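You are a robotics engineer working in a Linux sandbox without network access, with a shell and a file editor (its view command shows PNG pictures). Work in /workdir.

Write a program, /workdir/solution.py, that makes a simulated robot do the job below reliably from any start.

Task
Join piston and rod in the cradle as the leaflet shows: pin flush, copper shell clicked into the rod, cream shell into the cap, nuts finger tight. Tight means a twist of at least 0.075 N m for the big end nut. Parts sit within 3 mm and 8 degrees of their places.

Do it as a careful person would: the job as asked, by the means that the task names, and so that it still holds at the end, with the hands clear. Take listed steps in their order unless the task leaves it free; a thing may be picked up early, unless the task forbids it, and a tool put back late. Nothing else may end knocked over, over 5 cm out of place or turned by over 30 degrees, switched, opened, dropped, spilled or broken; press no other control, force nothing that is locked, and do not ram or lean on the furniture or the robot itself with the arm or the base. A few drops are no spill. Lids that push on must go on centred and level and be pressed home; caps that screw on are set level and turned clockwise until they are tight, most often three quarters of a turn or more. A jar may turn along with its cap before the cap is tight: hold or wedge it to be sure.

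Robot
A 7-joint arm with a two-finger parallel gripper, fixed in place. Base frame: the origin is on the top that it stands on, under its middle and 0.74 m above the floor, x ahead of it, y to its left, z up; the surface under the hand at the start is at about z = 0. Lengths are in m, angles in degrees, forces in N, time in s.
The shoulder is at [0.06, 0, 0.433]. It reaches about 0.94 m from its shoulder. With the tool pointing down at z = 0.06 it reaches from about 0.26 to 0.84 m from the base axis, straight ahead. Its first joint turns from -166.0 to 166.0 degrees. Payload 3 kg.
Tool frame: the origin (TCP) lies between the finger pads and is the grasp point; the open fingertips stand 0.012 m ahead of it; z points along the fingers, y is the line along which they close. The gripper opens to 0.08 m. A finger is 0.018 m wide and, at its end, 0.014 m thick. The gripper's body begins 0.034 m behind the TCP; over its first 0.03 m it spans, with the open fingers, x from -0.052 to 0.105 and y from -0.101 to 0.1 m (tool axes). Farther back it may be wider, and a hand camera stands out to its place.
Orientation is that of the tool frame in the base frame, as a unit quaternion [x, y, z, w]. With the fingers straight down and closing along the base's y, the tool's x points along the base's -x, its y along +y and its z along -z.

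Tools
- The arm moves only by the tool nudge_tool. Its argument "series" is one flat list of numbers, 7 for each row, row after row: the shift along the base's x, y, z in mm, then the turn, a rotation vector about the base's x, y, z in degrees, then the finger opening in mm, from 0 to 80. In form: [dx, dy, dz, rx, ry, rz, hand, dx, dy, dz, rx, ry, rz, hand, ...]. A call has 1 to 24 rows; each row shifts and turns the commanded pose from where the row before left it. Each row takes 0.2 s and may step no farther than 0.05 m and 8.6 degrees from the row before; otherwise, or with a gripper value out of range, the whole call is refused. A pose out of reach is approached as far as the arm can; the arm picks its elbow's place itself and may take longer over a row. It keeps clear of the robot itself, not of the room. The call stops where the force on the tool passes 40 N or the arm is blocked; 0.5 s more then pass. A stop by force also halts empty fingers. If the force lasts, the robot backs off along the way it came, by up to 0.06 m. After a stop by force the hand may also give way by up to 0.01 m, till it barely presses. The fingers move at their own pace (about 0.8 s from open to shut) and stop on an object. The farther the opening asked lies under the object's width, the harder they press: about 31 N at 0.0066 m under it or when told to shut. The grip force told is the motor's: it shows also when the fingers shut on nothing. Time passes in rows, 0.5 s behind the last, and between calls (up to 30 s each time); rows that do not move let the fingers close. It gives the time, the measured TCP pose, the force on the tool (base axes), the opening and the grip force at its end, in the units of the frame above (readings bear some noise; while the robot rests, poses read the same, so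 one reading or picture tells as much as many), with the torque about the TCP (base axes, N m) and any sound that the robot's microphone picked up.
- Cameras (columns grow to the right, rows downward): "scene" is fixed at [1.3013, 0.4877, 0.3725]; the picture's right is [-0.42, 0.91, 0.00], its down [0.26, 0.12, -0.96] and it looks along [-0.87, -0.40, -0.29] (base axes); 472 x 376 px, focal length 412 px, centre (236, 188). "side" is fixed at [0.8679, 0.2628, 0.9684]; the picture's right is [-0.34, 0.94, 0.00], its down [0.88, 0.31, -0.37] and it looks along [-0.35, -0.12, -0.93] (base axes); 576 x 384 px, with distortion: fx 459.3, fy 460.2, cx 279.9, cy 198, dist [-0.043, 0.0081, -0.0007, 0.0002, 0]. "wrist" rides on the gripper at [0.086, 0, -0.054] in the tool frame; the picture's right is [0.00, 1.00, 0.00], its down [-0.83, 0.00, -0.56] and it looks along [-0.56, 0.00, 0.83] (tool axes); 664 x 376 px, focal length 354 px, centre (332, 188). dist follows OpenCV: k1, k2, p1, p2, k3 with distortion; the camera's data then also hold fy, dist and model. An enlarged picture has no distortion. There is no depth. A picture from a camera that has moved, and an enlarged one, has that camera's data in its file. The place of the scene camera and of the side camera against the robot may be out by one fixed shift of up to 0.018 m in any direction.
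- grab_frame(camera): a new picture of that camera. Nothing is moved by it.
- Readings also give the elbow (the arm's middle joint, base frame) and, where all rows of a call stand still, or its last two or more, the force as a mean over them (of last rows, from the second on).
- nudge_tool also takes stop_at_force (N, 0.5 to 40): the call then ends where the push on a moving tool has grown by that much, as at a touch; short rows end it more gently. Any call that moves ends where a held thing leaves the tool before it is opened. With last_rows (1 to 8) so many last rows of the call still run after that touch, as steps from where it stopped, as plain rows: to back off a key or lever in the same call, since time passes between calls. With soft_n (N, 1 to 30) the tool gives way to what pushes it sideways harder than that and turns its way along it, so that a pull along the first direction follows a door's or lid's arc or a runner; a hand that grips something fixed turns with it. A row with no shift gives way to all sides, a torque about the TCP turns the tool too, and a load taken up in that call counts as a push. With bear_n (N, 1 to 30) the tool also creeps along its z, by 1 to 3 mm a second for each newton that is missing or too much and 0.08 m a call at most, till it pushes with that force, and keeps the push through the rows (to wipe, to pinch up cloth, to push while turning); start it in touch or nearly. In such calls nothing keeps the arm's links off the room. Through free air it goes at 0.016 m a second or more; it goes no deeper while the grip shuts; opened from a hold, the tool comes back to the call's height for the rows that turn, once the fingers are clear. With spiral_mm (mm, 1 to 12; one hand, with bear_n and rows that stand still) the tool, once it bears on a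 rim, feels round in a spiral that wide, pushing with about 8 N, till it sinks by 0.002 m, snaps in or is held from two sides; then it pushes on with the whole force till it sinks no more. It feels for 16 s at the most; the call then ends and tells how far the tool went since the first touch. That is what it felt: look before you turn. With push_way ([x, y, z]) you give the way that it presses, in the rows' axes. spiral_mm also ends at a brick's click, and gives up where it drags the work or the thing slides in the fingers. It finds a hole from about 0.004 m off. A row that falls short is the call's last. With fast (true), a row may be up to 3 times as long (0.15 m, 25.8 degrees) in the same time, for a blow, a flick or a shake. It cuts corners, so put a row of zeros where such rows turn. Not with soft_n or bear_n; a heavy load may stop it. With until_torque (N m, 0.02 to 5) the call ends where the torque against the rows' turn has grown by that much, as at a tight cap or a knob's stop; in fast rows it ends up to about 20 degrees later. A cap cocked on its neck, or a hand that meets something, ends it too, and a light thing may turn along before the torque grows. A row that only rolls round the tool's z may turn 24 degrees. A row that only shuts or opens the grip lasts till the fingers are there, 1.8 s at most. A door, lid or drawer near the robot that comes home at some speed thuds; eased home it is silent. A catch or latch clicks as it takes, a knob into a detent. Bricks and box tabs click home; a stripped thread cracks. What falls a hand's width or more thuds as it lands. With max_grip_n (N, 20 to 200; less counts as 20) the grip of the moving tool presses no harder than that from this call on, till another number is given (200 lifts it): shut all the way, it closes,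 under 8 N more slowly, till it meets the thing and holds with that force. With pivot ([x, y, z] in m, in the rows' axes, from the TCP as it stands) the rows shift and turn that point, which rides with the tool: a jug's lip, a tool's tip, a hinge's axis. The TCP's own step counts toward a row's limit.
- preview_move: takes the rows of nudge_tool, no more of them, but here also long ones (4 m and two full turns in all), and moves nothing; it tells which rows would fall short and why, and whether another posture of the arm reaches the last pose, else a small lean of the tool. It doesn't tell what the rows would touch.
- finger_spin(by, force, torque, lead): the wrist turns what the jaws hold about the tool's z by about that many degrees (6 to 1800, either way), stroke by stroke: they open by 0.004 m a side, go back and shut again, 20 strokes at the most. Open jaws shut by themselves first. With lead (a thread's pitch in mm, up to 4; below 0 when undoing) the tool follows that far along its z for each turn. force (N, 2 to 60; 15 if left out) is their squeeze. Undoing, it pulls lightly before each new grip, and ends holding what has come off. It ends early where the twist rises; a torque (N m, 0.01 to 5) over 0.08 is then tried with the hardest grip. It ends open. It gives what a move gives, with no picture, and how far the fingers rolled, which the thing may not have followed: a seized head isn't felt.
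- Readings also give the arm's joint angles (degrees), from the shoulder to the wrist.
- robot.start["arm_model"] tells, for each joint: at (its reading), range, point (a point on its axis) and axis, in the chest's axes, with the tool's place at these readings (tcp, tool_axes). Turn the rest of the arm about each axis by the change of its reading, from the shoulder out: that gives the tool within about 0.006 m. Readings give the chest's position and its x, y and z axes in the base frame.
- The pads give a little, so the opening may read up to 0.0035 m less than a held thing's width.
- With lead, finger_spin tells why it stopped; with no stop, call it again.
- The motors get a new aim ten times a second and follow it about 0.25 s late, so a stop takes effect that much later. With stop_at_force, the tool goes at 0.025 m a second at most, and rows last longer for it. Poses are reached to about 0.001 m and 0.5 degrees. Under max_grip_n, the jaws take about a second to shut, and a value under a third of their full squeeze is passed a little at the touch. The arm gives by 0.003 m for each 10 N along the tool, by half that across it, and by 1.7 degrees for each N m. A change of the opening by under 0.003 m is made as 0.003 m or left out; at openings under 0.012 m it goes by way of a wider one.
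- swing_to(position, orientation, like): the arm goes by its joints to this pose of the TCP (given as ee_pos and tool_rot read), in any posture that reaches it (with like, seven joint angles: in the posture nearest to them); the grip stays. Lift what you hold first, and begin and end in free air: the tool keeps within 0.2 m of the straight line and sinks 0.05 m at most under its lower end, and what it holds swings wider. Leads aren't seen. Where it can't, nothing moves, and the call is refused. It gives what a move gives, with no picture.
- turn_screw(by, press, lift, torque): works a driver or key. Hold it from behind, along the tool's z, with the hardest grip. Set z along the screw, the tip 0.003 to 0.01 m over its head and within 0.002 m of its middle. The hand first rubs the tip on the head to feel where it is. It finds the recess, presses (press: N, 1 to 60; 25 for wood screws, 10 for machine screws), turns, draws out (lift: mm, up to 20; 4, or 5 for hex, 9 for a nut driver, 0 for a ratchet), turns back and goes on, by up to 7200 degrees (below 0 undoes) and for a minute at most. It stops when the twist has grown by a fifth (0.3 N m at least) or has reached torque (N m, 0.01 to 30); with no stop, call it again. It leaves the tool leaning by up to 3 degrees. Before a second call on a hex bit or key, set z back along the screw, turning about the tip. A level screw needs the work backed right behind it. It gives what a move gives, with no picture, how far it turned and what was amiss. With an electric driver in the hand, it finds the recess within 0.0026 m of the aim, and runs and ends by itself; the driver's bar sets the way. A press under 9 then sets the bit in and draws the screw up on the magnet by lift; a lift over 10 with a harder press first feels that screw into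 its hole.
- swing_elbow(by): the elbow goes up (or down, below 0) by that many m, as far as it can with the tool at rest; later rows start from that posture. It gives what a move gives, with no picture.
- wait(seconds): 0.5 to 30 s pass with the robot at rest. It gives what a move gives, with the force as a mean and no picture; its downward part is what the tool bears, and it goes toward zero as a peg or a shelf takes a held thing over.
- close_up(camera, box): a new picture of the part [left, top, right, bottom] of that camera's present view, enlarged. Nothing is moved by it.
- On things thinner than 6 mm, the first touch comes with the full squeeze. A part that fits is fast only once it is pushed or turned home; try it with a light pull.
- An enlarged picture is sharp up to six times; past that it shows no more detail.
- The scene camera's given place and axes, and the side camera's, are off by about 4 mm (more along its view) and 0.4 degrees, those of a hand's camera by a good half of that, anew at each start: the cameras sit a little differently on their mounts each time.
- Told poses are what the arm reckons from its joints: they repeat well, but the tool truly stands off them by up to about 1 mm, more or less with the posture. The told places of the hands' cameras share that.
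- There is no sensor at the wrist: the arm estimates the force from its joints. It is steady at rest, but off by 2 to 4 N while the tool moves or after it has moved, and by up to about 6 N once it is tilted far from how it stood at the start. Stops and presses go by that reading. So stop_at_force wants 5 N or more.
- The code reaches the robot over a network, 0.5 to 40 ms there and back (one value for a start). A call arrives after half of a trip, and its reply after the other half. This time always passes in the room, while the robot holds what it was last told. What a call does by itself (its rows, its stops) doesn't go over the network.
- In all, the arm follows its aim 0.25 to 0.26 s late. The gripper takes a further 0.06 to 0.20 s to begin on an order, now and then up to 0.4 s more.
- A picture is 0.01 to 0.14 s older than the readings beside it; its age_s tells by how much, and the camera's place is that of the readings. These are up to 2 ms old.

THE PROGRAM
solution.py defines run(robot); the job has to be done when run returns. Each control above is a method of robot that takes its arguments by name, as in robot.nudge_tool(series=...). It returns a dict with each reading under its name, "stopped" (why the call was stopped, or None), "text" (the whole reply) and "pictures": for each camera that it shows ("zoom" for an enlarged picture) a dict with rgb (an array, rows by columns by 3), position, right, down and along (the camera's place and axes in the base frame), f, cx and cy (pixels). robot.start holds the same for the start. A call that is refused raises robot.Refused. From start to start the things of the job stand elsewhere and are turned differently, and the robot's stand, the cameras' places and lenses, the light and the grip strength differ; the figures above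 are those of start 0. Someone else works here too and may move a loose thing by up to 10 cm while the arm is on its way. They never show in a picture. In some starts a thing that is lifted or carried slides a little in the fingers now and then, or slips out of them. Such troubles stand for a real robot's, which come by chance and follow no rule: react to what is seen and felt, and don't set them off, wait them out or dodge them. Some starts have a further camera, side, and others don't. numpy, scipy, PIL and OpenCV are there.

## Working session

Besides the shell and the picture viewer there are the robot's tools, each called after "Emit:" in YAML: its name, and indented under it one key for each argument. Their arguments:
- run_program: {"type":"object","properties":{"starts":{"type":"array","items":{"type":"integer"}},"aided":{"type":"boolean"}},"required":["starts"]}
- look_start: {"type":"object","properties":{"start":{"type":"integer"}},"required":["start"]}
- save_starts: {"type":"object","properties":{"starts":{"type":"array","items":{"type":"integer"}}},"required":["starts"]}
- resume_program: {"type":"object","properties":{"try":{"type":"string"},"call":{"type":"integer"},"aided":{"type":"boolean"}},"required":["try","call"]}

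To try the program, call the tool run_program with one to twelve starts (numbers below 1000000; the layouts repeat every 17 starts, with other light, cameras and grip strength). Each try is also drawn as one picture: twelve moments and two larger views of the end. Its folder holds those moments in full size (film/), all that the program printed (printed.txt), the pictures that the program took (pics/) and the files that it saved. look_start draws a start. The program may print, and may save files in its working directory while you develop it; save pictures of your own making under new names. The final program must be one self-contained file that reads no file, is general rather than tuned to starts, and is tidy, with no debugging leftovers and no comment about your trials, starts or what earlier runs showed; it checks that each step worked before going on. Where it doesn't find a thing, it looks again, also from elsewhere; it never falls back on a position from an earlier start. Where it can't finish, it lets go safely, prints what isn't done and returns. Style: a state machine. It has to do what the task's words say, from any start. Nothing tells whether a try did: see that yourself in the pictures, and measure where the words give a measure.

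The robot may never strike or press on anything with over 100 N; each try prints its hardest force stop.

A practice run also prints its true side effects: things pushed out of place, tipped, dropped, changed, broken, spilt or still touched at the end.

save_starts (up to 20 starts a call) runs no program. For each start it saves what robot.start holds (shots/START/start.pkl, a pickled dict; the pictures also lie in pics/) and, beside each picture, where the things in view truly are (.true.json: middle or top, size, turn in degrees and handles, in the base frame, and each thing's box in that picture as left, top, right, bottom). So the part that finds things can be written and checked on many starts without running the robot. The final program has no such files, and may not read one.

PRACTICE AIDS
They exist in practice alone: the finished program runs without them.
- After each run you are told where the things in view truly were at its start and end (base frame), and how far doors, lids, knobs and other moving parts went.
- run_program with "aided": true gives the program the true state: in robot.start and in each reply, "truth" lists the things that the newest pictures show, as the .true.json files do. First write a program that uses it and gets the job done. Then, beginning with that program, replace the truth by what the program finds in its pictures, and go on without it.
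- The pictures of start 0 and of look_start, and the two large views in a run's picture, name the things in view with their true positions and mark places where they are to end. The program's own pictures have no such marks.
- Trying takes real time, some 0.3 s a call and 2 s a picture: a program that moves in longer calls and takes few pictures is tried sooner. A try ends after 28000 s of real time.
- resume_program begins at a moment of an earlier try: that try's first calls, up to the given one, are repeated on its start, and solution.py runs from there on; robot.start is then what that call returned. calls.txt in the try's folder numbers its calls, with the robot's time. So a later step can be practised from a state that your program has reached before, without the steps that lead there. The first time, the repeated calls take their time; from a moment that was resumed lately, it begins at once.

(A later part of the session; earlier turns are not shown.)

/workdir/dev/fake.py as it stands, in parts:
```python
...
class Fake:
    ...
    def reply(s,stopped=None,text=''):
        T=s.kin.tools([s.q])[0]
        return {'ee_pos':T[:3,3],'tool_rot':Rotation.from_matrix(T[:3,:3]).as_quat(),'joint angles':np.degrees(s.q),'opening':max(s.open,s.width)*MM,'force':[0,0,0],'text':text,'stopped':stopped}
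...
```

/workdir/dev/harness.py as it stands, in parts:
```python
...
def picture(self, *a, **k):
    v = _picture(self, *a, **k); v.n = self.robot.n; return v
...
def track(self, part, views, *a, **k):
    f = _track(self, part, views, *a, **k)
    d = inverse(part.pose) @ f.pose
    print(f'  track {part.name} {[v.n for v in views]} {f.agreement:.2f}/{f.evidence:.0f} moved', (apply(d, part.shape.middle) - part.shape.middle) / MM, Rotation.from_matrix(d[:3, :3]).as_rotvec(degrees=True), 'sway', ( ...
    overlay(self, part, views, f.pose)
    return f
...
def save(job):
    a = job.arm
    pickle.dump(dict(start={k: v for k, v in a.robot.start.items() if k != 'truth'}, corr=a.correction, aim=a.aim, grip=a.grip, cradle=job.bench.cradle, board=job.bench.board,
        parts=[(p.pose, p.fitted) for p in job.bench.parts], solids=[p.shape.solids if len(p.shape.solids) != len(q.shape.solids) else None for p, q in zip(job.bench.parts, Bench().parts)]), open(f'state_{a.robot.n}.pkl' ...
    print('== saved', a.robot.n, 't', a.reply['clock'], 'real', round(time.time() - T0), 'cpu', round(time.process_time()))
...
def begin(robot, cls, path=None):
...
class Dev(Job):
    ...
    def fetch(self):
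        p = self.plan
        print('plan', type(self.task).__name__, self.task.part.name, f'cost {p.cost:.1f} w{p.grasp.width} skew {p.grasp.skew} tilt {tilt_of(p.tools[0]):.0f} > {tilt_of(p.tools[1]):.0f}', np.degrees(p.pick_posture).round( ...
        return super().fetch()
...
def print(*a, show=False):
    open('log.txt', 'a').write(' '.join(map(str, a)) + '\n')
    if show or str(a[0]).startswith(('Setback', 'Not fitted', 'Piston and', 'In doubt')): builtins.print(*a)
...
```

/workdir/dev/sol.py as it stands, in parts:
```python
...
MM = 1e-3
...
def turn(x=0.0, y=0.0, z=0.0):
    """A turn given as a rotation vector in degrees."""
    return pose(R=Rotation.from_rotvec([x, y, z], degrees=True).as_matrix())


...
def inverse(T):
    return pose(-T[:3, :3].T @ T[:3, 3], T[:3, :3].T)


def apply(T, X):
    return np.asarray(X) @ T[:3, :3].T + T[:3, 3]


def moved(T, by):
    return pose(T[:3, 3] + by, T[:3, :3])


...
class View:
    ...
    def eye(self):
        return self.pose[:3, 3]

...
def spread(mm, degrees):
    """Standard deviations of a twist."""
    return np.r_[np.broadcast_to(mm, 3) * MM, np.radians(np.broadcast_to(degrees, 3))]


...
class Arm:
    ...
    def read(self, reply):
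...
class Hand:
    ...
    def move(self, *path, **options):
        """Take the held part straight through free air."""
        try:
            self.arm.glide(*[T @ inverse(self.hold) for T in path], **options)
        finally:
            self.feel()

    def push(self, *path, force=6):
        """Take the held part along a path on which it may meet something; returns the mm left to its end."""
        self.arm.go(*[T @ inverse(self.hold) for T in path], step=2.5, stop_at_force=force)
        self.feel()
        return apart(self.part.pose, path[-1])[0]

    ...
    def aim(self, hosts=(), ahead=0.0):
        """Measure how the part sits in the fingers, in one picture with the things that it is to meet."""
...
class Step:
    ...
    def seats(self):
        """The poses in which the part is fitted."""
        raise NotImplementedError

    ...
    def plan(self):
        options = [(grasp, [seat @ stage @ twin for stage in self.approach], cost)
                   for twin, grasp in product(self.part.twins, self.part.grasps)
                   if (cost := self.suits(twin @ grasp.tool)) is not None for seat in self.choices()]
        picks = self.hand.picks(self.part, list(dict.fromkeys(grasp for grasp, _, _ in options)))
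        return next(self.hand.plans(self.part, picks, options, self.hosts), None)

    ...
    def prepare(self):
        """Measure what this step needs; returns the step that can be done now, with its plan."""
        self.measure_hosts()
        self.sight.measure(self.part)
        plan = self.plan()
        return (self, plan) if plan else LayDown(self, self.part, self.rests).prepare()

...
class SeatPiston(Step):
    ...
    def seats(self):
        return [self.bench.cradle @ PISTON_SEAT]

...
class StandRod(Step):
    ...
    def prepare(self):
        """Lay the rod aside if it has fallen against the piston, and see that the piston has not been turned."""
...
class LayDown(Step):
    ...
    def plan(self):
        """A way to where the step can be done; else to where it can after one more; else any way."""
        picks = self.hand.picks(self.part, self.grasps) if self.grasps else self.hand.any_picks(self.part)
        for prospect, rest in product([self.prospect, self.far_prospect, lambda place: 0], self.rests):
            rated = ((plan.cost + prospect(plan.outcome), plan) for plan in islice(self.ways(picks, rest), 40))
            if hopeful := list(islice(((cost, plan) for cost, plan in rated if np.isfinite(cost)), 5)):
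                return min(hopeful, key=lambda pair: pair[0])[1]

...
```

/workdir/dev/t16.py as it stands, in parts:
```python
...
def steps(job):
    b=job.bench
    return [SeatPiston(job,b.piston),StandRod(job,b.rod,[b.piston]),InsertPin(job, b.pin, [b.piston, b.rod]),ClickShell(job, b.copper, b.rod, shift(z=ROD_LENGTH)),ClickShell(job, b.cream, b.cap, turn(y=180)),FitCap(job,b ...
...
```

View /tmp/m.png

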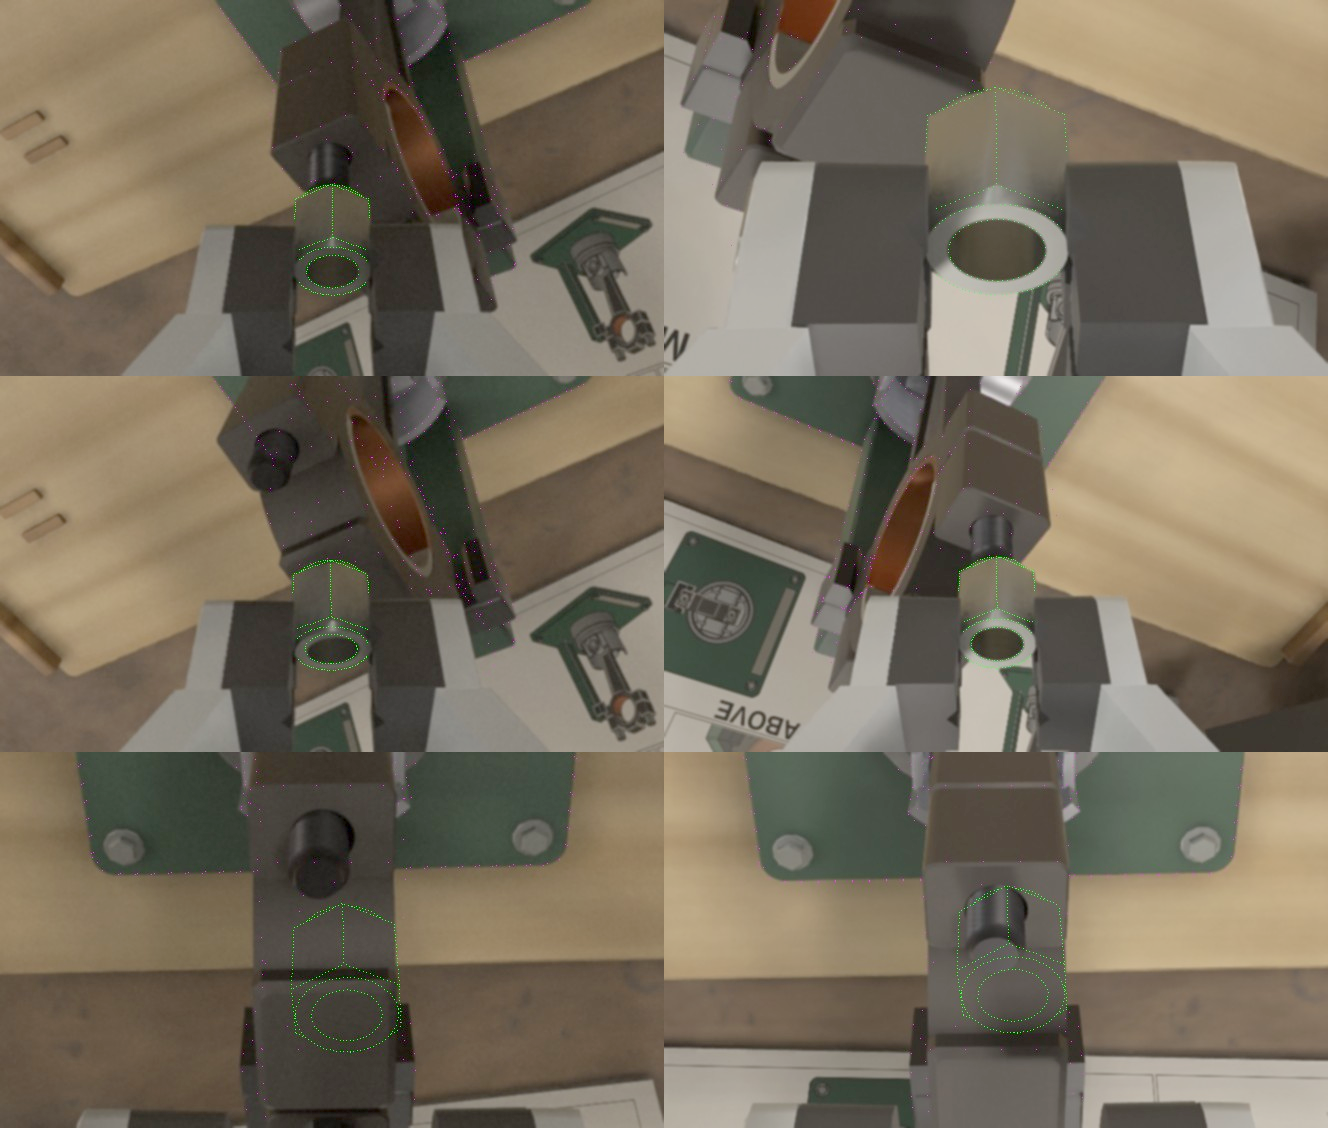

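```bash
cd /workdir; python3 - <<'E'
import re
for r in ['052_start1026','050_start12','050_start1','035_start516','040_start408','039_start625','050_start8']:
    L=open(f'runs/{r}/log.txt').read().splitlines()
    for i,l in enumerate(L):
        if "'by': 1080.0" in l:
            j=i
            while not L[j].startswith('plan'): j-=1
            if 'second' in L[j]:
                print('-----',r)
                k=j
                while not L[k].startswith('  track rod'): k-=1
                for x in [L[k]]+L[j:i+4]: print(x[:330])
            
E
```

```text
----- 052_start1026
  track rod [1103, 1106] 0.72/131 moved [-0.07 -0.27 -0.15] [ 0.15  0.11 -0.3 ] sway [-0.28 -0.1   0.07]
plan RunNut second nut cost 2.1 w13 skew (0, 0, 0) tilt -0 > 7 [  38.   47.    2.  107.   -3.   26. -140.] [  38.    2.    1.  147.  -14.   31. -113.]
  track second nut [1116] 0.92/181 moved [ 0.01 -0.16  0.26] [ 0.02 -0.03 -0.01] sway [ 0. -0.  0.]
  track second nut [1136] 0.79/101 moved [-0.16 -0.68  0.09] [ 0.19 -0.26  0.02] sway [-0.03 -0.23  0.03]
  track second nut [1138] 0.65/70 moved [-0.06 -0.12  0.15] [ 0.05 -0.08  0.01] sway [-0.18 -0.17  0.11]
push second nut 2.55 0.2
 #1141 finger_spin  {'by': 1080.0, 'force': 20, 'lead': 1.25, 'torque': 0.15} [421.4 271.1 223.3] F [-1.0, -0.6, 2.2] T [-0.07, -0.16, 0.1] o0.0/0.1  the grip shut on nothing ['heard: thud, thud', 'fingers rolled: 210.0', 'strokes: 2', 'stopped: the grip shut on nothing']
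spin 1080 [ 0.12 -1.18 18.2 ] 180 -80
  track second nut [1146] 0.22/-40 moved [-2.61  1.35  2.72] [-171.71   53.9    -0.09] sway [-0.08 -0.23 -0.06]
Setback: the second nut is not on its stud.
----- 052_start1026
  track rod [1510, 1513] 0.71/129 moved [ 0.16  0.03 -0.08] [ 0.01  0.17 -0.05] sway [-0.19 -0.08 -0.  ]
plan RunNut second nut cost 2.1 w13 skew (0, 0, 0) tilt -0 > 7 [ 43.  50.   3. 100.  -5.  30. -41.] [ 38.   2.   0. 147. -14.  31. -54.]
  track second nut [1522] 0.92/180 moved [ 0.08 -0.15  0.  ] [-0.13  0.02  0.  ] sway [ 0. -0.  0.]
  track second nut [1541] 0.90/127 moved [ 0.4  -0.44  0.57] [ 0.09  0.11 -0.01] sway [-0.11 -0.06  0.04]
  track second nut [1543] 0.81/106 moved [ 0.2  -0.32  0.21] [-0.05 -0.06 -0.01] sway [-0.11 -0.06 -0.02]
push second nut 1.16 0.2
 #1546 finger_spin  {'by': 1080.0, 'force': 20, 'lead': 1.25, 'torque': 0.15} [420.8 271.5 222.2] F [-1.4, 0.8, -0.3] T [-0.16, -0.29, 0.05] o21.5/0.1   ['fingers rolled: 1050.0', 'strokes: 7']
spin 1080 [-0.24 -0.3  17.17] 0 99
  track second nut [1551] 0.85/156 moved [-0.3  -0.27  2.85] [-173.54   47.41    0.42] sway [-0.03  0.11  0.06]
nut at [0.03 0.25 4.26] 120.4
----- 052_start1026
  track rod [1510, 1513] 0.71/129 moved [ 0.16  0.03 -0.08] [ 0.01  0.17 -0.05] sway [-0.19 -0.08 -0.  ]
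plan RunNut second nut cost 2.1 w13 skew (0, 0, 0) tilt -0 > 7 [ 43.  50.   3. 100.  -5.  30. -41.] [ 38.   2.   0. 147. -14.  31. -54.]
  track second nut [1522] 0.92/180 moved [ 0.08 -0.15  0.  ] [-0.13  0.02  0.  ] sway [ 0. -0.  0.]
  track second nut [1541] 0.90/127 moved [ 0.4  -0.44  0.57] [ 0.09  0.11 -0.01] sway [-0.11 -0.06  0.04]
  track second nut [1543] 0.81/106 moved [ 0.2  -0.32  0.21] [-0.05 -0.06 -0.01] sway [-0.11 -0.06 -0.02]
push second nut 1.16 0.2
 #1546 finger_spin  {'by': 1080.0, 'force': 20, 'lead': 1.25, 'torque': 0.15} [420.8 271.5 222.2] F [-1.4, 0.8, -0.3] T [-0.16, -0.29, 0.05] o21.5/0.1   ['fingers rolled: 1050.0', 'strokes: 7']
spin 1080 [-0.24 -0.3  17.17] 0 99
  track second nut [1551] 0.85/156 moved [-0.3  -0.27  2.85] [-173.54   47.41    0.42] sway [-0.03  0.11  0.06]
nut at [0.03 0.25 4.26] 120.4
 #1553 finger_spin  {'by': 1080.0, 'force': 20, 'lead': 1.25, 'torque': 0.15} [420.9 271.9 220.8] F [-1.1, 0.5, -0.3] T [-0.19, -0.19, 0.08] o21.3/0.0   ['fingers rolled: 1080.0', 'strokes: 7']
spin 1080 [ 0.11  0.09 15.81] 0 100
  track second nut [1554] 0.82/141 moved [-0.22 -0.57 -4.08] [-0.85  0.3  -0.07] sway [-0.06 -0.07 -0.04]
nut at [ 0.13 -0.33  0.18] 120.4
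----- 050_start12
  track rod [1162, 1165] 0.70/144 moved [-0.03 -0.15  0.12] [ 0.08 -0.04 -0.37] sway [-0.17 -0.07  0.19]
plan RunNut second nut cost 2.0 w13 skew (0, 0, 0) tilt 0 > 8 [ 39.  48.   4. 105.  -6.  28. -43.] [ 38.   2.   0. 147. -15.  32. -53.]
  track second nut [1174] 0.89/169 moved [ 0.1   0.12 -0.14] [-0.03  0.11 -0.02] sway [-0.  0.  0.]
  track second nut [1190] 0.67/75 moved [-0.24 -0.11  0.07] [-0.1   0.04 -0.03] sway [0.09 0.01 0.  ]
  track second nut [1193] 0.67/74 moved [-0.53  0.03 -0.14] [-0.04  0.35 -0.01] sway [-0.16 -0.02  0.08]
 #1195 nudge_tool [ 0.58 -0.64 -6.44  0.    0.    0.  ] g0 {'stop_at_force': 6} [419.7 271.8 227.1] F [1.2, 0.8, -4.0] T [-0.29, -0.07, 0.33] o12.0/39.1  stopped in row 3: FORCE's line, as far along as the tool got 
push second nut 1.65 0.4
 #1196 finger_spin  {'by': 1080.0, 'force': 20, 'lead': 1.25, 'torque': 0.15} [417.3 271.7 227.7] F [-1.1, -1.8, 0.1] T [0.0, -0.06, 0.3] o0.0/0.1  the grip shut on nothing ['heard: thud', 'fingers rolled: 150.0', 'strokes: 2', 'stopped: the grip shut on nothing']
spin 1080 [-2.47  1.13 22.68] -180 -79
  track second nut [1200] 0.22/-42 moved [ 2.13 -0.93 -8.65] [ -0.23   0.72 141.07] sway [0.05 0.1  0.01]
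Setback: the second nut is not on its stud.
----- 050_start12
  track rod [1283, 1285] 0.74/165 moved [-0.03 -0.13 -0.05] [-0.16 -0.05  0.65] sway [-0.22  0.19 -0.19]
plan RunNut second nut cost 2.2 w13 skew (0, 0, 0) tilt -0 > 8 [-10.  37.  21. 137. -57.  15. -57.] [ 38.   2.   1. 147. -15.  31. -53.]
  track second nut [1298] 0.82/148 moved [-0.   -0.23 -0.06] [ 0.04 -0.05 -0.  ] sway [ 0. -0. -0.]
  track second nut [1316] 0.72/85 moved [-0.39 -0.78  0.06] [ 0.44 -0.02 -0.02] sway [ 0.01 -0.05  0.01]
  track second nut [1318] 0.70/82 moved [-0.26 -0.41  0.26] [ 0.14  0.04 -0.01] sway [0.25 0.1  0.07]
push second nut 1.24 0.2
 #1321 finger_spin  {'by': 1080.0, 'force': 20, 'lead': 1.25, 'torque': 0.15} [420.5 271.5 222.2] F [0.1, -1.1, -0.1] T [-0.06, 0.09, 0.29] o21.3/0.2   ['fingers rolled: 1050.0', 'strokes: 7']
spin 1080 [-0.83 -0.62 16.95] -1 100
  track second nut [1327] 0.85/153 moved [0.24 1.39 2.84] [-127.05  127.16   -0.51] sway [-0.05  0.03  0.03]
nut at [-0.33 -0.9   4.14] 120.0
----- 050_start1
  track rod [972, 975] 0.73/153 moved [ 0.   -0.1  -0.06] [-0.4   0.08  0.7 ] sway [-0.26  0.3  -0.24]
plan RunNut second nut cost 5.3 w13 skew (0, 0, 0) tilt -0 > 8 [ -12.   58.   47.  116.  -70.   41. -197.] [  51.    2.    0.  146.  -14.   34. -102.]
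  track second nut [987] 0.94/187 moved [-0.06  0.09  0.25] [ 0.03 -0.15 -0.  ] sway [-0.  0.  0.]
  track second nut [1008] 0.76/96 moved [-0.02  0.36  0.17] [-0.01 -0.04 -0.02] sway [ 0.09  0.35 -0.01]
  track second nut [1010] 0.70/81 moved [-0.23 -0.    0.38] [ 0.05 -0.18 -0.01] sway [-0.02 -0.01  0.02]
 #1012 nudge_tool [ 0.6  -0.63 -6.44  0.    0.    0.  ] g0 {'stop_at_force': 6} [350.5 343.5 227.6] F [1.1, 1.8, -1.2] T [-0.34, 0.15, -0.15] o12.2/29.5  stopped in row 3: FORCE's line, as far along as the tool got 
push second nut 2.57 0.2
 #1013 finger_spin  {'by': 1080.0, 'force': 20, 'lead': 1.25, 'torque': 0.15} [350.4 342.5 223. ] F [0.3, 0.4, -2.3] T [-0.34, -0.14, -0.06] o20.6/0.0   ['fingers rolled: 1080.0', 'strokes: 7']
spin 1080 [ 0.09 -0.44 18.04] 29 82
  track second nut [1017] 0.84/164 moved [-1.3   0.18  5.24] [-155.49   89.7     0.02] sway [-0.06  0.03  0.1 ]
nut at [-0.43  0.67  3.28] 90.0
----- 035_start516
  track rod [528, 531] 0.73/150 moved [ 0.56 -0.5  -0.03] [-0.02 -0.41 -1.13] sway [-0.31 -0.31 -0.14]
plan RunNut second nut cost 2.0 w13 skew (0, 0, 0) tilt 0 > 7 [  36.   47.    2.  108.   -3.   26. -142.] [  38.    2.    1.  147.  -14.   31. -113.]
  track second nut [541] 0.92/178 moved [0.27 0.18 0.07] [0.02 0.14 0.03] sway [ 0. -0.  0.]
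  track second nut [548] 0.77/94 moved [ 0.63 -0.19  0.18] [-0.    0.48 -0.  ] sway [0.09 0.17 0.  ]
  track second nut [550] 0.67/73 moved [ 0.28 -0.17  0.18] [0.01 0.15 0.01] sway [0.01 0.07 0.04]
push second nut 2.69 0.2
 #553 finger_spin  {'by': 1080.0, 'force': 20, 'lead': 1.25, 'torque': 0.15} [420.6 270.4 221.5] F [-0.6, -0.6, -1.4] T [-0.04, 0.08, 0.13] o20.7/0.1   ['fingers rolled: 1080.0', 'strokes: 7']
spin 1080 [ 0.09 -0.15 16.78] 29 72
  track second nut [558] 0.84/167 moved [0.1  0.22 3.18] [0.33 0.09 0.7 ] sway [-0.14 -0.18  0.18]
nut at [ 1.19 -0.05  5.28] 29.3
----- 035_start516
  track rod [528, 531] 0.73/150 moved [ 0.56 -0.5  -0.03] [-0.02 -0.41 -1.13] sway [-0.31 -0.31 -0.14]
plan RunNut second nut cost 2.0 w13 skew (0, 0, 0) tilt 0 > 7 [  36.   47.    2.  108.   -3.   26. -142.] [  38.    2.    1.  147.  -14.   31. -113.]
  track second nut [541] 0.92/178 moved [0.27 0.18 0.07] [0.02 0.14 0.03] sway [ 0. -0.  0.]
  track second nut [548] 0.77/94 moved [ 0.63 -0.19  0.18] [-0.    0.48 -0.  ] sway [0.09 0.17 0.  ]
  track second nut [550] 0.67/73 moved [ 0.28 -0.17  0.18] [0.01 0.15 0.01] sway [0.01 0.07 0.04]
push second nut 2.69 0.2
 #553 finger_spin  {'by': 1080.0, 'force': 20, 'lead': 1.25, 'torque': 0.15} [420.6 270.4 221.5] F [-0.6, -0.6, -1.4] T [-0.04, 0.08, 0.13] o20.7/0.1   ['fingers rolled: 1080.0', 'strokes: 7']
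spin 1080 [ 0.09 -0.15 16.78] 29 72
  track second nut [558] 0.84/167 moved [0.1  0.22 3.18] [0.33 0.09 0.7 ] sway [-0.14 -0.18  0.18]
nut at [ 1.19 -0.05  5.28] 29.3
 #560 finger_spin  {'by': 1080.0, 'force': 20, 'lead': 1.25, 'torque': 0.15} [420.7 270.4 220.4] F [0.8, 0.2, -2.2] T [-0.02, 0.17, 0.26] o21.5/0.0   ['fingers rolled: 1080.0', 'strokes: 7']
spin 1080 [ 0.16 -0.08 15.68] 28 72
  track second nut [561] 0.87/157 moved [-0.09 -0.25  5.04] [ 88.89 156.41  -0.04] sway [0.08 0.06 0.08]
nut at [ 0.99 -0.27  0.24] 88.5
----- 040_start408
  track rod [940, 942] 0.68/144 moved [-0.01 -0.12 -0.39] [-0.21 -0.2   0.6 ] sway [ 0.1  -0.08 -0.04]
plan RunNut second nut cost 2.1 w13 skew (0, 0, 0) tilt -0 > 8 [  29.   44.    3.  113.   -5.   23. -143.] [  23.   -2.    1.  152.  -16.   27. -127.]
  track second nut [949] 0.80/142 moved [0.15 0.05 0.08] [ 0.06 -0.06  0.05] sway [ 0. -0.  0.]
  track second nut [968] 0.66/73 moved [-0.15  0.13  0.19] [ 0.02  0.03 -0.02] sway [0.   0.07 0.01]
  track second nut [970] 0.70/82 moved [ 0.25 -0.2   1.33] [-0.19 -0.03 -0.02] sway [0.1  0.01 0.06]
 #972 nudge_tool [ 0.62 -0.63 -6.44  0.    0.    0.  ] g0 {'stop_at_force': 6} [455.4 166.9 228.6] F [1.7, -1.1, 3.4] T [0.15, -0.01, 0.06] o12.0/34.2  stopped in row 3: FORCE's line, as far along as the tool got 
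push second nut 2.7 0.3
 #973 finger_spin  {'by': 1080.0, 'force': 20, 'lead': 1.25, 'torque': 0.15} [456.  165.8 225.4] F [-1.7, 0.8, 0.5] T [-0.06, -0.33, 0.24] o20.4/0.0   ['fingers rolled: 1080.0', 'strokes: 7']
spin 1080 [-0.18 -0.87 20.54] 29 57
  track second nut [977] 0.84/165 moved [-0.36 -0.13  3.86] [ 0.15 -0.01  0.57] sway [0.13 0.36 0.14]
nut at [-0.06 -0.34  4.83] -30.5
----- 040_start408
  track rod [940, 942] 0.68/144 moved [-0.01 -0.12 -0.39] [-0.21 -0.2   0.6 ] sway [ 0.1  -0.08 -0.04]
plan RunNut second nut cost 2.1 w13 skew (0, 0, 0) tilt -0 > 8 [  29.   44.    3.  113.   -5.   23. -143.] [  23.   -2.    1.  152.  -16.   27. -127.]
  track second nut [949] 0.80/142 moved [0.15 0.05 0.08] [ 0.06 -0.06  0.05] sway [ 0. -0.  0.]
  track second nut [968] 0.66/73 moved [-0.15  0.13  0.19] [ 0.02  0.03 -0.02] sway [0.   0.07 0.01]
  track second nut [970] 0.70/82 moved [ 0.25 -0.2   1.33] [-0.19 -0.03 -0.02] sway [0.1  0.01 0.06]
 #972 nudge_tool [ 0.62 -0.63 -6.44  0.    0.    0.  ] g0 {'stop_at_force': 6} [455.4 166.9 228.6] F [1.7, -1.1, 3.4] T [0.15, -0.01, 0.06] o12.0/34.2  stopped in row 3: FORCE's line, as far along as the tool got 
push second nut 2.7 0.3
 #973 finger_spin  {'by': 1080.0, 'force': 20, 'lead': 1.25, 'torque': 0.15} [456.  165.8 225.4] F [-1.7, 0.8, 0.5] T [-0.06, -0.33, 0.24] o20.4/0.0   ['fingers rolled: 1080.0', 'strokes: 7']
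spin 1080 [-0.18 -0.87 20.54] 29 57
  track second nut [977] 0.84/165 moved [-0.36 -0.13  3.86] [ 0.15 -0.01  0.57] sway [0.13 0.36 0.14]
nut at [-0.06 -0.34  4.83] -30.5
 #980 finger_spin  {'by': 1080.0, 'force': 20, 'lead': 1.25, 'torque': 0.15} [455.9 165.  221.2] F [-0.5, 1.7, 0.1] T [-0.19, -0.16, 0.11] o21.4/0.0   ['fingers rolled: 1080.0', 'strokes: 7']
spin 1080 [-0.81 -0.8  16.31] 29 58
  track second nut [981] 0.79/132 moved [-0.65  0.1   4.55] [-155.08  -90.7    -0.57] sway [ 0.02  0.18 -0.01]
nut at [-0.29 -0.94  0.27] 88.9
----- 039_start625
  track rod [1335, 1338] 0.72/153 moved [-0.13  0.15 -0.11] [-0.03 -0.04  0.06] sway [ 0.21 -0.01 -0.25]
plan RunNut second nut cost 2.1 w13 skew (0, 0, 0) tilt -0 > -7 [ 61.  39. -22. 131.  49.  18.  27.] [ 57.  11.   0. 135. -13.  31.  39.]
  track second nut [1345] 0.95/189 moved [-0.28  0.08  0.17] [-0.02 -0.06 -0.02] sway [-0.  0.  0.]
  track second nut [1366] 0.85/116 moved [-0.36 -0.09  0.75] [ 0.1  -0.63  0.01] sway [-0.05  0.05  0.05]
  track second nut [1368] 0.77/98 moved [-0.18 -0.06 -0.03] [ 0.06  0.07 -0.04] sway [-0.01 -0.01  0.  ]
 #1370 nudge_tool [ 0.84 -0.02 -6.45  0.    0.    0.  ] g0 {'stop_at_force': 6} [354.4 439.6 227.5] F [-1.0, 0.6, 0.3] T [-0.09, -0.09, 0.19] o12.0/42.9  stopped in row 3: FORCE's line, as far along as the tool got 
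push second nut 2.62 0.4
 #1371 finger_spin  {'by': 1080.0, 'force': 20, 'lead': 1.25, 'torque': 0.15} [356.2 438.9 225.4] F [-0.8, -0.3, 0.7] T [-0.24, 0.03, 0.06] o20.4/0.1   ['fingers rolled: 1010.0', 'strokes: 7']
spin 1080 [-0.48 -1.69 20.6 ] -80 119
  track second nut [1378] 0.88/178 moved [-0.04 -0.58  4.61] [102.95 147.54  -0.1 ] sway [-0.02  0.01  0.04]
nut at [-0.35 -0.8   3.98] 100.0
----- 050_start8
  track rod [1163, 1166] 0.73/157 moved [ 0.32 -0.39  0.12] [-0.34  0.24  0.41] sway [ 0.01 -0.16  0.2 ]
plan RunNut second nut cost 2.9 w13 skew (0, 0, 0) tilt -0 > -8 [ 89.  57. -41. 109.  60.  39. 100.] [ 39.   2.  -0. 146. -14.  32.  66.]
  track second nut [1177] 0.93/182 moved [-0.13 -0.14  0.04] [-0.04 -0.16  0.06] sway [0. 0. 0.]
  track second nut [1201] 0.84/115 moved [-0.85 -0.05  0.22] [-0.06 -0.58  0.02] sway [-0.03  0.07  0.  ]
  track second nut [1203] 0.74/91 moved [-0.03 -0.1  -0.01] [-0.02  0.01  0.02] sway [0.19 0.18 0.13]
 #1205 nudge_tool [ 0.56 -0.65 -6.44  0.    0.    0.  ] g0 {'stop_at_force': 6} [421.  273.5 227.7] F [-0.2, -2.1, 0.4] T [0.26, -0.12, -0.14] o12.0/45.7  stopped in row 3: FORCE's line, as far along as the tool got 
push second nut 3.07 0.1
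  track second nut [1207] 0.74/92 moved [-0.   -0.03 -0.12] [-0.01 -0.08  0.03] sway [0.14 0.08 0.09]
push second nut 1.47 0.2
 #1210 finger_spin  {'by': 1080.0, 'force': 20, 'lead': 1.25, 'torque': 0.15} [421.3 271.9 222.2] F [-1.0, -2.4, 0.9] T [0.32, -0.15, -0.03] o21.4/0.0   ['fingers rolled: 1080.0', 'strokes: 7']
spin 1080 [-0.06 -0.63 17.01] 30 68
  track second nut [1214] 0.84/164 moved [ 0.52 -0.39  3.73] [ 90.14 155.67  -1.01] sway [-0.07 -0.06  0.05]
nut at [-0.33 -0.34  3.59] 90.0
```

```bash
cd /workdir; cat src/e_bench.py | sed -n 1,220p; ls runs/052_start1027/state_* | head -20; cat dev/r_askew.py | head -50; cat build.sh
```

```text
# ------------------------------------------------------------------------------------- bench

@dataclass(eq=False)
class Grasp:
    tool: np.ndarray            # the tool's pose in the part's frame
    width: float                # mm between the pads
    cost: float
    skew: tuple = (0, 0, 0)     # the turn by which the pads stand off square until they shut

    @property
    def taking(self):
        return self.tool @ turn(*self.skew)

    @property
    def opening(self):
        slant = np.radians(abs(self.skew[2]))
        return min(self.width / np.cos(slant) + 18 * np.tan(slant) + 10, 80)


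def fan(centre, width, depths, cost=0.0, angles=range(0, 360, 4)):
    """Grasps that close along the y of a frame in a part, from all round and with the camera on either side.

    The tool stays back from the frame's origin by one of the depths; the first ones are the best.
    """
    return [Grasp(centre @ turn(y=180 + a) @ shift(z=-back) @ turn(z=roll), width, cost + 0.4 * rank)
            for a in angles for rank, back in enumerate(depths) for roll in (0, 180)]


ALONG_BORE = turn(z=90)
UPRIGHT, UPSIDE_DOWN, ON_FACE, ON_FLANK = np.eye(4), turn(y=180), turn(y=90), turn(x=90)
HALF_TURNS = [np.eye(4), turn(z=180)]


@dataclass(eq=False)
class Part:
    name: str
    shape: Shape
    rests: list             # the ways that it can lie, beginning with the one that it is first wanted in
    twins: list             # turns that leave it looking the same
    grasps: list            # grasps by which it can be fitted
    other_grasps: list      # grasps that only serve to lay it down differently
    pose: np.ndarray = None
    engaged: bool = False   # whether it has been left in its place, to be driven home or checked
    fitted: bool = False

    @property
    def middle(self):
        return apply(self.pose, self.shape.middle)


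def shell(name):
    by_faces = [grasp for a in range(-75, 76, 15) for grasp in
                fan(turn(x=a) @ shift(z=-21.5) @ ALONG_BORE, 19.6, [5, 9, 12], 0.5, range(-60, 61, 10))]
    by_wall = [grasp for a in range(-60, 61, 20) for grasp in
               fan(turn(x=a) @ shift(z=-19.45) @ ON_FLANK, 4.1, [4, 8], 4, (70, 90, 110, 250, 270, 290))]
    return Part(name, SHELL, [UPRIGHT, ON_FACE, UPSIDE_DOWN], HALF_TURNS,
                fan(shift(z=-21.5) @ ALONG_BORE, 19.6, [13.2], angles=[0]),
                by_faces + by_wall + fan(shift(z=-2), 43, [0, 4, 7, 12, 16], angles=range(0, 360, 6)))


def nut(name):
    flats = [turn(z=a) for a in range(0, 180, 60)]
    return Part(name, NUT, [UPRIGHT, ON_FLANK], [turn(y=a) @ turn(z=b) for a in (0, 180) for b in range(0, 360, 60)],
                [grasp for T in flats for grasp in fan(T, 13, [13.5], angles=[0, 180])],
                [grasp for T in flats for grasp in fan(T, 13, [7, 9.5, 12]) + fan(T @ ALONG_BORE, 15, [7, 9.5], 0.5)
                 + fan(T @ ALONG_BORE, 15, [12], 1.3, [*range(-60, 61, 4), *range(120, 241, 4)])]
                + fan(ON_FLANK, NUT_HEIGHT, [7, 9.5, 12], 0.5, range(0, 360, 10)))


class Bench:
    """What is known about the cradle and the parts."""

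    def __init__(self):
        self.fixture = Part('cradle', CRADLE, [], [], [], [])
        self.leaflet = Part('leaflet', SHEET, [], [], [], [])
        self.board = None           # the frame of the board and the table: the cradle's, as it was first found
        self.suspects = Boxes()     # where a part that is being looked for may stand
        self.piston = Part('piston', PISTON, [UPRIGHT, ON_FLANK, UPSIDE_DOWN], HALF_TURNS,
                           fan(shift(z=PIN_HEIGHT) @ ALONG_BORE, 54, [3, 6]),
                           [grasp for a in range(-70, 71, 14) for grasp in
                            fan(shift(z=32) @ turn(z=a), min(62, 69 - abs(a) / 6), [0, 5], 0.5 + abs(a) / 25)])
        self.rod = Part('rod', ROD, [ON_FACE, turn(x=103)], HALF_TURNS,
                        fan(shift(z=60), 25.8, [5]) + fan(shift(z=62) @ ALONG_BORE, 13, [5], 2),
                        fan(shift(z=96), 73, [5], 1) + fan(shift(z=40), 22.5, [5], 1.5)
                        + fan(shift(z=44) @ ALONG_BORE, 13, [5, 9], 2.5))
        self.pin = Part('pin', PIN, [UPRIGHT, ON_FACE], [turn(z=a) @ turn(x=b) for a in (0, 180) for b in (0, -10, 10)],
                        [grasp for x in (-24, 24) for grasp in fan(shift(x=x), 16, [6, 7.5], angles=range(-44, 45, 4))],
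                        [grasp for x in (0, -22, 22) for grasp in fan(shift(x=x), 16, [6, 7.5], abs(x) / 22)]
                        + fan(ALONG_BORE, PIN_LENGTH, [7.5, 10, 12], 1))
        self.copper, self.cream = shell('copper shell'), shell('cream shell')
        self.cap = Part('cap', CAP, [UPSIDE_DOWN, ON_FACE, UPRIGHT], HALF_TURNS,
                        fan(shift(z=9.8), 74.8, [5, 7]),
                        fan(shift(z=22) @ ALONG_BORE, 20, [3, 7], 0.5)
                        + [grasp for y in (-29, 29) for closing, width in [(ALONG_BORE, 20), (ON_FLANK, CAP_HEIGHT)]
                           for grasp in fan(shift(y=y, z=9.8) @ closing, width, [4, 8], 1, range(0, 360, 8))])
        self.nuts = [nut('first nut'), nut('second nut')]
        self.parts = [self.piston, self.rod, self.cap, self.pin, self.copper, self.cream, *self.nuts]   # large first

    @property
    def cradle(self):
        return self.fixture.pose

    def known(self, *without):
        return [part for part in self.parts if part.pose is not None and part not in without]

    def missing(self):
        return [part for part in self.parts if part.pose is None and not part.fitted]

    @contextmanager
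    def supposing(self, places):
        """The bench as it would be with some parts in other places."""
        before = {part: part.pose for part in places}
        for part, place in places.items():
            part.pose = place
        try:
            yield
        finally:
            for part, place in before.items():
                part.pose = place

    def move_cradle(self, place):
        motion = place @ inverse(self.cradle)
        for part in [self.fixture, *(part for part in self.known() if part.engaged or part.fitted)]:
            part.pose = motion @ part.pose

    def supports(self):
        return (TABLE + BOARD).at(self.board)

    def things(self, *without):
        """The boxes of all that is known to stand on the table and the board."""
        leaflet = LEAFLET.at(self.board) if self.leaflet.pose is None else SHEET.boxes.at(self.leaflet.pose)
        furniture = STAND + RAILS.at(self.board) + leaflet + (FIXTURE + BOLTS).at(self.cradle)
        return sum((part.shape.boxes.at(part.pose) for part in self.known(*without)), furniture)

    def obstacles(self, *without):
        """All that the arm has to keep off, with the room that missing parts might take."""
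        unknown = (CLUTTER if self.missing() else CHOCKS).at(self.board) + self.suspects
        return self.supports() + self.things(*without) + unknown

    def scenery(self, *without):
        """The shapes that may hide a part from the camera."""
        return [(part.shape, part.pose) for part in [self.fixture, *self.known()] if part not in without]

    def ground(self, points):
        """The height of the table, the board or the cradle's plate under some points."""
        def within(frame, half):
            return (np.abs(apply(inverse(frame), points)[..., :2]) < np.array(half) * MM).all(-1)

        under = [within(self.cradle, (80, 80)), within(self.board @ shift(y=-20), (310, 150))]
        return self.board[2, 3] + np.select(under, [PLATE_TOP, BOARD_TOP]) * MM

    def peril(self, points):
        """How likely a part that fell from some points would be to go over the table's front edge."""
        _, y, z = np.moveaxis(apply(inverse(self.board), points) / MM, -1, 0)
        return np.exp(-np.maximum(y - TABLE_FRONT, 0) / (10 + 0.3 * np.abs(z)))

    def rested(self, shape, T):
        """One or more poses, raised or lowered until the shape touches what is under it."""
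        corners = shape.hull @ np.swapaxes(T[..., :3, :3], -1, -2) + T[..., None, :3, 3]
        T = T.copy()
        T[..., 2, 3] += (self.ground(corners) - corners[..., 2]).max(-1)
        return T

    def elevation(self, shape, T):
        """How high a shape is over the ground."""
        return max((T - self.rested(shape, T))[2, 3], 0)

    def lying(self, part, spot, anyhow=False):
        """The poses in which a part may lie at a spot: in one of its rests or, if asked for, tilted as well."""
        ups = None if anyhow else [rest[2, :3] for rest in part.rests]
        return self.rested(part.shape, pose(spot) @ attitudes(part.shape, ups))

    def free_spots(self, part, count=6):
        """Roomy places on the board, within easy reach and away from the table's edge, each with its cost."""
        grid = product(range(-260, 261, 20), range(-130, 71, 20))
        spots = np.array([self.board @ shift(x, y, BOARD_TOP) for x, y in grid])
        things, size = self.things(part), part.shape.radius / MM
        low, high = (Boxes([[-1, 1, -1, 1, z, z + 50]]).gap(spots, things) for z in (1, 100))
        reach = np.hypot(spots[:, 0, 3] - 0.06, spots[:, 1, 3])
        costs = (4 * np.exp((size - low) / 20) + 6 * np.exp(-high / 80) + ((reach - 0.48) / 0.15) ** 2
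                 + 2 * np.linalg.norm(spots[:, :3, 3] - part.middle, axis=1) + np.where(low > size + 3, 0, np.inf)
                 + 20 * self.peril(spots[:, :3, 3] + 0.1 * EZ))
        chosen = []
        while len(chosen) < count and np.isfinite(costs.min()):
            chosen.append((costs.min(), spots[costs.argmin(), :3, 3]))
            costs[np.linalg.norm(spots[:, :3, 3] - chosen[-1][1], axis=1) < 0.07] = np.inf
        return chosen

    def perches(self, part, fall, count=12):
        """The poses in which a part that fell from some pose may be caught on top of things, the nearest first."""
        things, found = self.things(part), []
        for x, y in sorted(product(range(-40, 41, 10), repeat=2), key=lambda aside: np.hypot(*aside)):
            way = np.array([shift(x, y, z) @ fall for z in range(15, -int(fall[2, 3] / MM), -3)])
            blocked = part.shape.boxes.gap(way, things) < -1
            for T in way[:-1][blocked[1:] > blocked[:-1]]:
                if self.elevation(part.shape, T) > 6 * MM and all(apart(T, other)[0] > 19 for other in found):
                    found.append(T)
        return found[:count]

    def buried(self, part):
        """Whether the middle of a part lies deep inside one that is fitted."""
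        fitted = sum((other.shape.boxes.at(other.pose) for other in self.known(part) if other.fitted), Boxes())
        return Boxes([0] * 6).gap(pose(part.middle), fitted)[0] < -4

    def settled(self, part):
        """The part's pose without what a picture cannot tell: a round part's roll and a flat one's slight tilt."""
        T, up = part.pose, part.pose[2, :3]
        if part.shape is PIN:
            return T @ turn(x=np.degrees(np.arctan2(-up[1], up[2])))
        if part.shape is SHELL and abs(up[0]) < 0.1:
            rests = [unit(up * [0, 1, 1])]
        else:
            rests = [(rest @ twin)[2, :3] for rest in part.rests for twin in part.twins]
        nearest = min(rests, key=lambda rest: angle(rest, up))
        if angle(nearest, up) > 3:
            return T
        about = pose(part.shape.middle)
        return T @ about @ aligning(nearest, up) @ inverse(about)
runs/052_start1027/state_102.pkl
runs/052_start1027/state_141.pkl
runs/052_start1027/state_191.pkl
runs/052_start1027/state_23.pkl
runs/052_start1027/state_247.pkl
runs/052_start1027/state_280.pkl
runs/052_start1027/state_338.pkl
runs/052_start1027/state_420.pkl
runs/052_start1027/state_466.pkl
runs/052_start1027/state_515.pkl
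runs/052_start1027/state_607.pkl
runs/052_start1027/state_662.pkl
runs/052_start1027/state_702.pkl
runs/052_start1027/state_723.pkl
runs/052_start1027/state_741.pkl
runs/052_start1027/state_759.pkl
runs/052_start1027/state_777.pkl
runs/052_start1027/state_795.pkl
runs/052_start1027/state_812.pkl
runs/052_start1027/state_829.pkl

# practice: let the shells fall into their bowls, and the pin fall in front of the bore
MAX_SETBACKS = 24
class Askew(Dev):
    def fit(self):
        task = self.task; key = ('drops', task.part.name)
        if not isinstance(task, (ClickShell, InsertPin)) or self.rounds[key]: return super().fit()
        self.rounds[key] += 1
        rng = np.random.default_rng([int(self.bench.board[1, 3] * 1e4) % 1000, self.arm.robot.n])
        if isinstance(task, InsertPin):
            self.hand.move(self.plan.path[1]); task.let_go(); self.hand.withdraw()
            task.part.pose = self.plan.path[2]; task.push_home(6)
            print('pin let go for practice', show=True)
            return self.check
        self.hand.move(self.plan.path[1]); self.hand.aim(task.hosts, 0.012)
        self.hand.move(self.plan.path[1] @ shift(y=rng.choice([-1, 1]) * rng.uniform(1, 3.5), z=-4))
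        self.arm.set_grip(40); self.hand.part = None
        raise Lost(task.part, 'was let go for practice')
    def trace_fall(self):
        part = self.fall[0]; r = super().trace_fall()
        if part.pose is not None: print('perched', part.name, self.arm.robot.n, (apply(inverse(self.bench.cradle), part.middle) / MM).round(), part.pose[2, :3], show=True)
        return r
def run(robot):
    try: begin(robot, Askew).run()
    except Exception: print(traceback.format_exc(), show=True)
#!/bin/bash
cd /workdir
cat src/*.py "$@" > solution.py
cat src/*.py > dev/sol.py
```

```bash
cd /workdir; cp -r src dev/src_052
cat > dev/r_nutgrid.py <<'E'

def rod_lean(job, tag):
    b = job.bench; rod = b.rod
    view = job.arm.picture(apply(rod.pose, [0, -0.0295, 0.125]), 0.035)
    keep = rod.pose
    f = job.sight.track(rod, [view], [rod.pose @ turn(x=a) for a in np.arange(-1, 12, 0.5)], 1.5, spread([0.5, .1, .1], [2, 0.5, 1]), hosts=[b.fixture], about=np.eye(4))
    d = inverse(keep) @ f.pose
    tip = (apply(d, [0, -0.0295, 0.134]) - [0, -0.0295, 0.134]) / MM
    print('   ', tag, view.n, f'{f.agreement:.2f} tip moved', tip, show=True)
    return tip
def run(robot):
    try:
        job = begin(robot, Dev, '052_start1027/state_607.pkl')
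        print('clock', robot.start['clock'], show=True)
        step = job.steps[-1]
        job.task, job.plan = step.prepare(); job.fetch()
        hand, hover, seat = job.hand, job.plan.path[1], step.seats()[0]
        goal = moved(job.plan.path[2], seat[:3, 2] * 6 * MM); way = -seat[:3, 2]
        hand.move(hover); hand.aim(step.hosts, 0.015)
        for x, y in [(0, -1), (0, -1.5), (0, -2), (0, -3), (0, -0.5), (0.8, -1), (-0.8, -1), (1.4, -1), (-1.4, -1), (0, -1), (0, 0), (0, 0), (0, 0.5), (0, 1), (0, 1.5), (0, 2)]:
            offset = seat[:3, :2] @ [x, y] * MM
            hand.move(hover); hand.aim(step.hosts, 0.015)
            hand.move(moved(hover, offset + way * 1.5 * MM))
            f0 = job.arm.force
            left = hand.push(moved(goal, offset))
            print('grid', x, y, 'left', round(left, 2), 'at', (inverse(seat) @ step.part.pose)[:3, 3] / MM, 'dF', seat[:3, :3].T @ (job.arm.force - f0), bool(job.arm.reply['stopped']), show=True)
            rod_lean(job, 'pushed')
            hand.move(hover)
            tip = rod_lean(job, 'lifted')
            if tip[1] < -4: break
        save(job)
    except Exception: print(traceback.format_exc(), show=True)
E
./build.sh dev/harness.py dev/r_nutgrid.py; sed -n 600,612p runs/052_start1027/calls.txt; grep "saved 607" runs/052_start1027/log.txt; grep -c Setback runs/052_start1027/log.txt; grep -n Setback runs/052_start1027/log.txt | head -3
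```

```text
600 982.1 s nudge_tool
601 996.4 s finger_spin
602 996.4 s close_up
603 998.7 s nudge_tool
604 999.5 s nudge_tool
605 1010.7 s finger_spin
606 1010.7 s close_up
607 1012.0 s nudge_tool
608 1014.1 s swing_to
609 1015.8 s swing_to
610 1017.0 s swing_to
611 1017.0 s close_up
612 1018.2 s swing_to
== saved 607 t 1012.0 real 1287 cpu 152
12
225:Setback: the second nut is not on its stud.
237:Setback: the second nut cannot be got at.
245:Setback: the second nut cannot be got at.
```

Emit:
resume_program:
  try: "052_start1027"
  call: 607

```text
start 1027: the program ran to its end; ended at 1112 s after 122 calls; force stops 0; side effects: wr nut2 is still touched; picture: runs/053_start1027/film.png
truly, at the start (base frame, m): slipper piston middle [0.273, 0.211, 0.036], turned -168.0 degrees; forged rod middle [0.344, 0.068, 0.022], turned -52.0 degrees; bright piston pin middle [0.569, 0.449, 0.02], turned -41.0 degrees; big end cap middle [0.496, 0.182, 0.027], turned 169.0 degrees; copper rod shell middle [0.506, 0.373, 0.023], turned 141.0 degrees; cream cap shell middle [0.443, 0.435, 0.023], turned 18.0 degrees; big end nut middle [0.755, 0.339, 0.007], turned 176.0 degrees; big end nut middle [0.523, 0.1, 0.007], turned 127.0 degrees; piston job board middle [0.428, 0.265, 0.012], turned 45.0 degrees; piston cradle middle [0.414, 0.279, 0.089], turned 45.0 degrees
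truly, at the end (base frame, m): slipper piston middle [0.414, 0.279, 0.069], turned -136.0 degrees; forged rod middle [0.41, 0.283, 0.132], turned 46.0 degrees; bright piston pin middle [0.414, 0.279, 0.071], turned 135.0 degrees; big end cap middle [0.406, 0.287, 0.19], turned -134.0 degrees; copper rod shell middle [0.408, 0.285, 0.165], turned -133.0 degrees; cream cap shell middle [0.406, 0.286, 0.186], turned -135.0 degrees; big end nut middle [0.384, 0.309, 0.199], turned 121.0 degrees; big end nut middle [0.426, 0.268, 0.212], turned -175.0 degrees; piston cradle middle [0.414, 0.279, 0.089], turned 45.0 degrees; piston job board middle [0.428, 0.265, 0.012], turned 45.0 degrees; piston leaflet middle [0.241, 0.549, 0.133], turned 52.0 degrees
clock 1012.0
grid 0 -1 left 3.52 at [ 0.84 -0.99  9.42] dF [ 0.01 -0.57 -1.18] True
    pushed 649 0.58 tip moved [-0.16  0.97  0.21]
    lifted 651 0.52 tip moved [0.13 1.05 0.23]
grid 0 -1.5 left 3.58 at [ 0.14 -1.77  9.57] dF [ 0.5  -0.18  0.98] True
    pushed 656 0.54 tip moved [0.11 0.99 0.21]
    lifted 658 0.60 tip moved [-0.03  0.98  0.21]
grid 0 -2 left 3.94 at [ 0.66 -1.72  9.88] dF [ 1.42 -0.31  0.46] True
    pushed 664 0.51 tip moved [0.18 1.28 0.28]
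    lifted 667 0.59 tip moved [0.2  1.   0.22]
grid 0 -3 left 3.74 at [-0.17 -3.83  9.64] dF [-0.55 -0.84 -0.2 ] True
    pushed 672 0.56 tip moved [0.07 0.72 0.16]
    lifted 674 0.57 tip moved [0.21 1.04 0.23]
grid 0 -0.5 left 3.36 at [1.12 0.09 9.12] dF [ 0.64 -0.01 -0.41] True
    pushed 680 0.58 tip moved [-0.58 -1.17 -0.27]
    lifted 682 0.62 tip moved [-0.01  0.63  0.14]
grid 0.8 -1 left 3.99 at [ 1.86 -0.58  9.83] dF [1.19 0.62 1.58] True
    pushed 687 0.65 tip moved [0.36 0.33 0.22]
    lifted 689 0.55 tip moved [-0.03  1.08  0.23]
grid -0.8 -1 left 3.37 at [-0.15 -0.39  9.25] dF [-1.35  0.51  1.99] True
    pushed 694 0.61 tip moved [-0.    0.98  0.21]
    lifted 696 0.61 tip moved [0.11 1.3  0.07]
grid 1.4 -1 left 3.26 at [ 2.28 -0.6   9.11] dF [-0.63 -0.1   0.09] True
    pushed 701 0.54 tip moved [-0.06  0.73  0.16]
    lifted 703 0.51 tip moved [0.08 0.9  0.19]
grid -1.4 -1 left 3.45 at [-1.28 -1.03  9.45] dF [-0.97 -0.74  0.02] True
    pushed 708 0.59 tip moved [0.2  0.87 0.19]
    lifted 710 0.64 tip moved [ 0.44  1.92 -0.09]
grid 0 -1 left 3.58 at [ 0.65 -0.51  9.48] dF [ 1.85 -0.44  0.44] True
    pushed 715 0.65 tip moved [ 0.29  1.66 -0.05]
    lifted 717 0.58 tip moved [0.17 0.97 0.21]
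grid 0 0 left 2.43 at [0.76 0.14 8.3 ] dF [ 1.01 -0.35  1.87] True
    pushed 722 0.65 tip moved [-0.66 -0.21 -0.05]
    lifted 724 0.61 tip moved [0.39 0.58 0.13]
Traceback (most recent call last):
  File "solution.py", line 2496, in run
    left = hand.push(moved(goal, offset))
  File "solution.py", line 2454, in new
    r = old(self, *a, **k); after(self, r, *a, **k); return r
  File "solution.py", line 1579, in push
    self.feel()
    ~~~~~~~~~^^
  File "solution.py", line 1567, in feel
    raise Lost(part, 'has slipped out of the fingers')
<run_path>.Lost: the second nut has slipped out of the fingers
```

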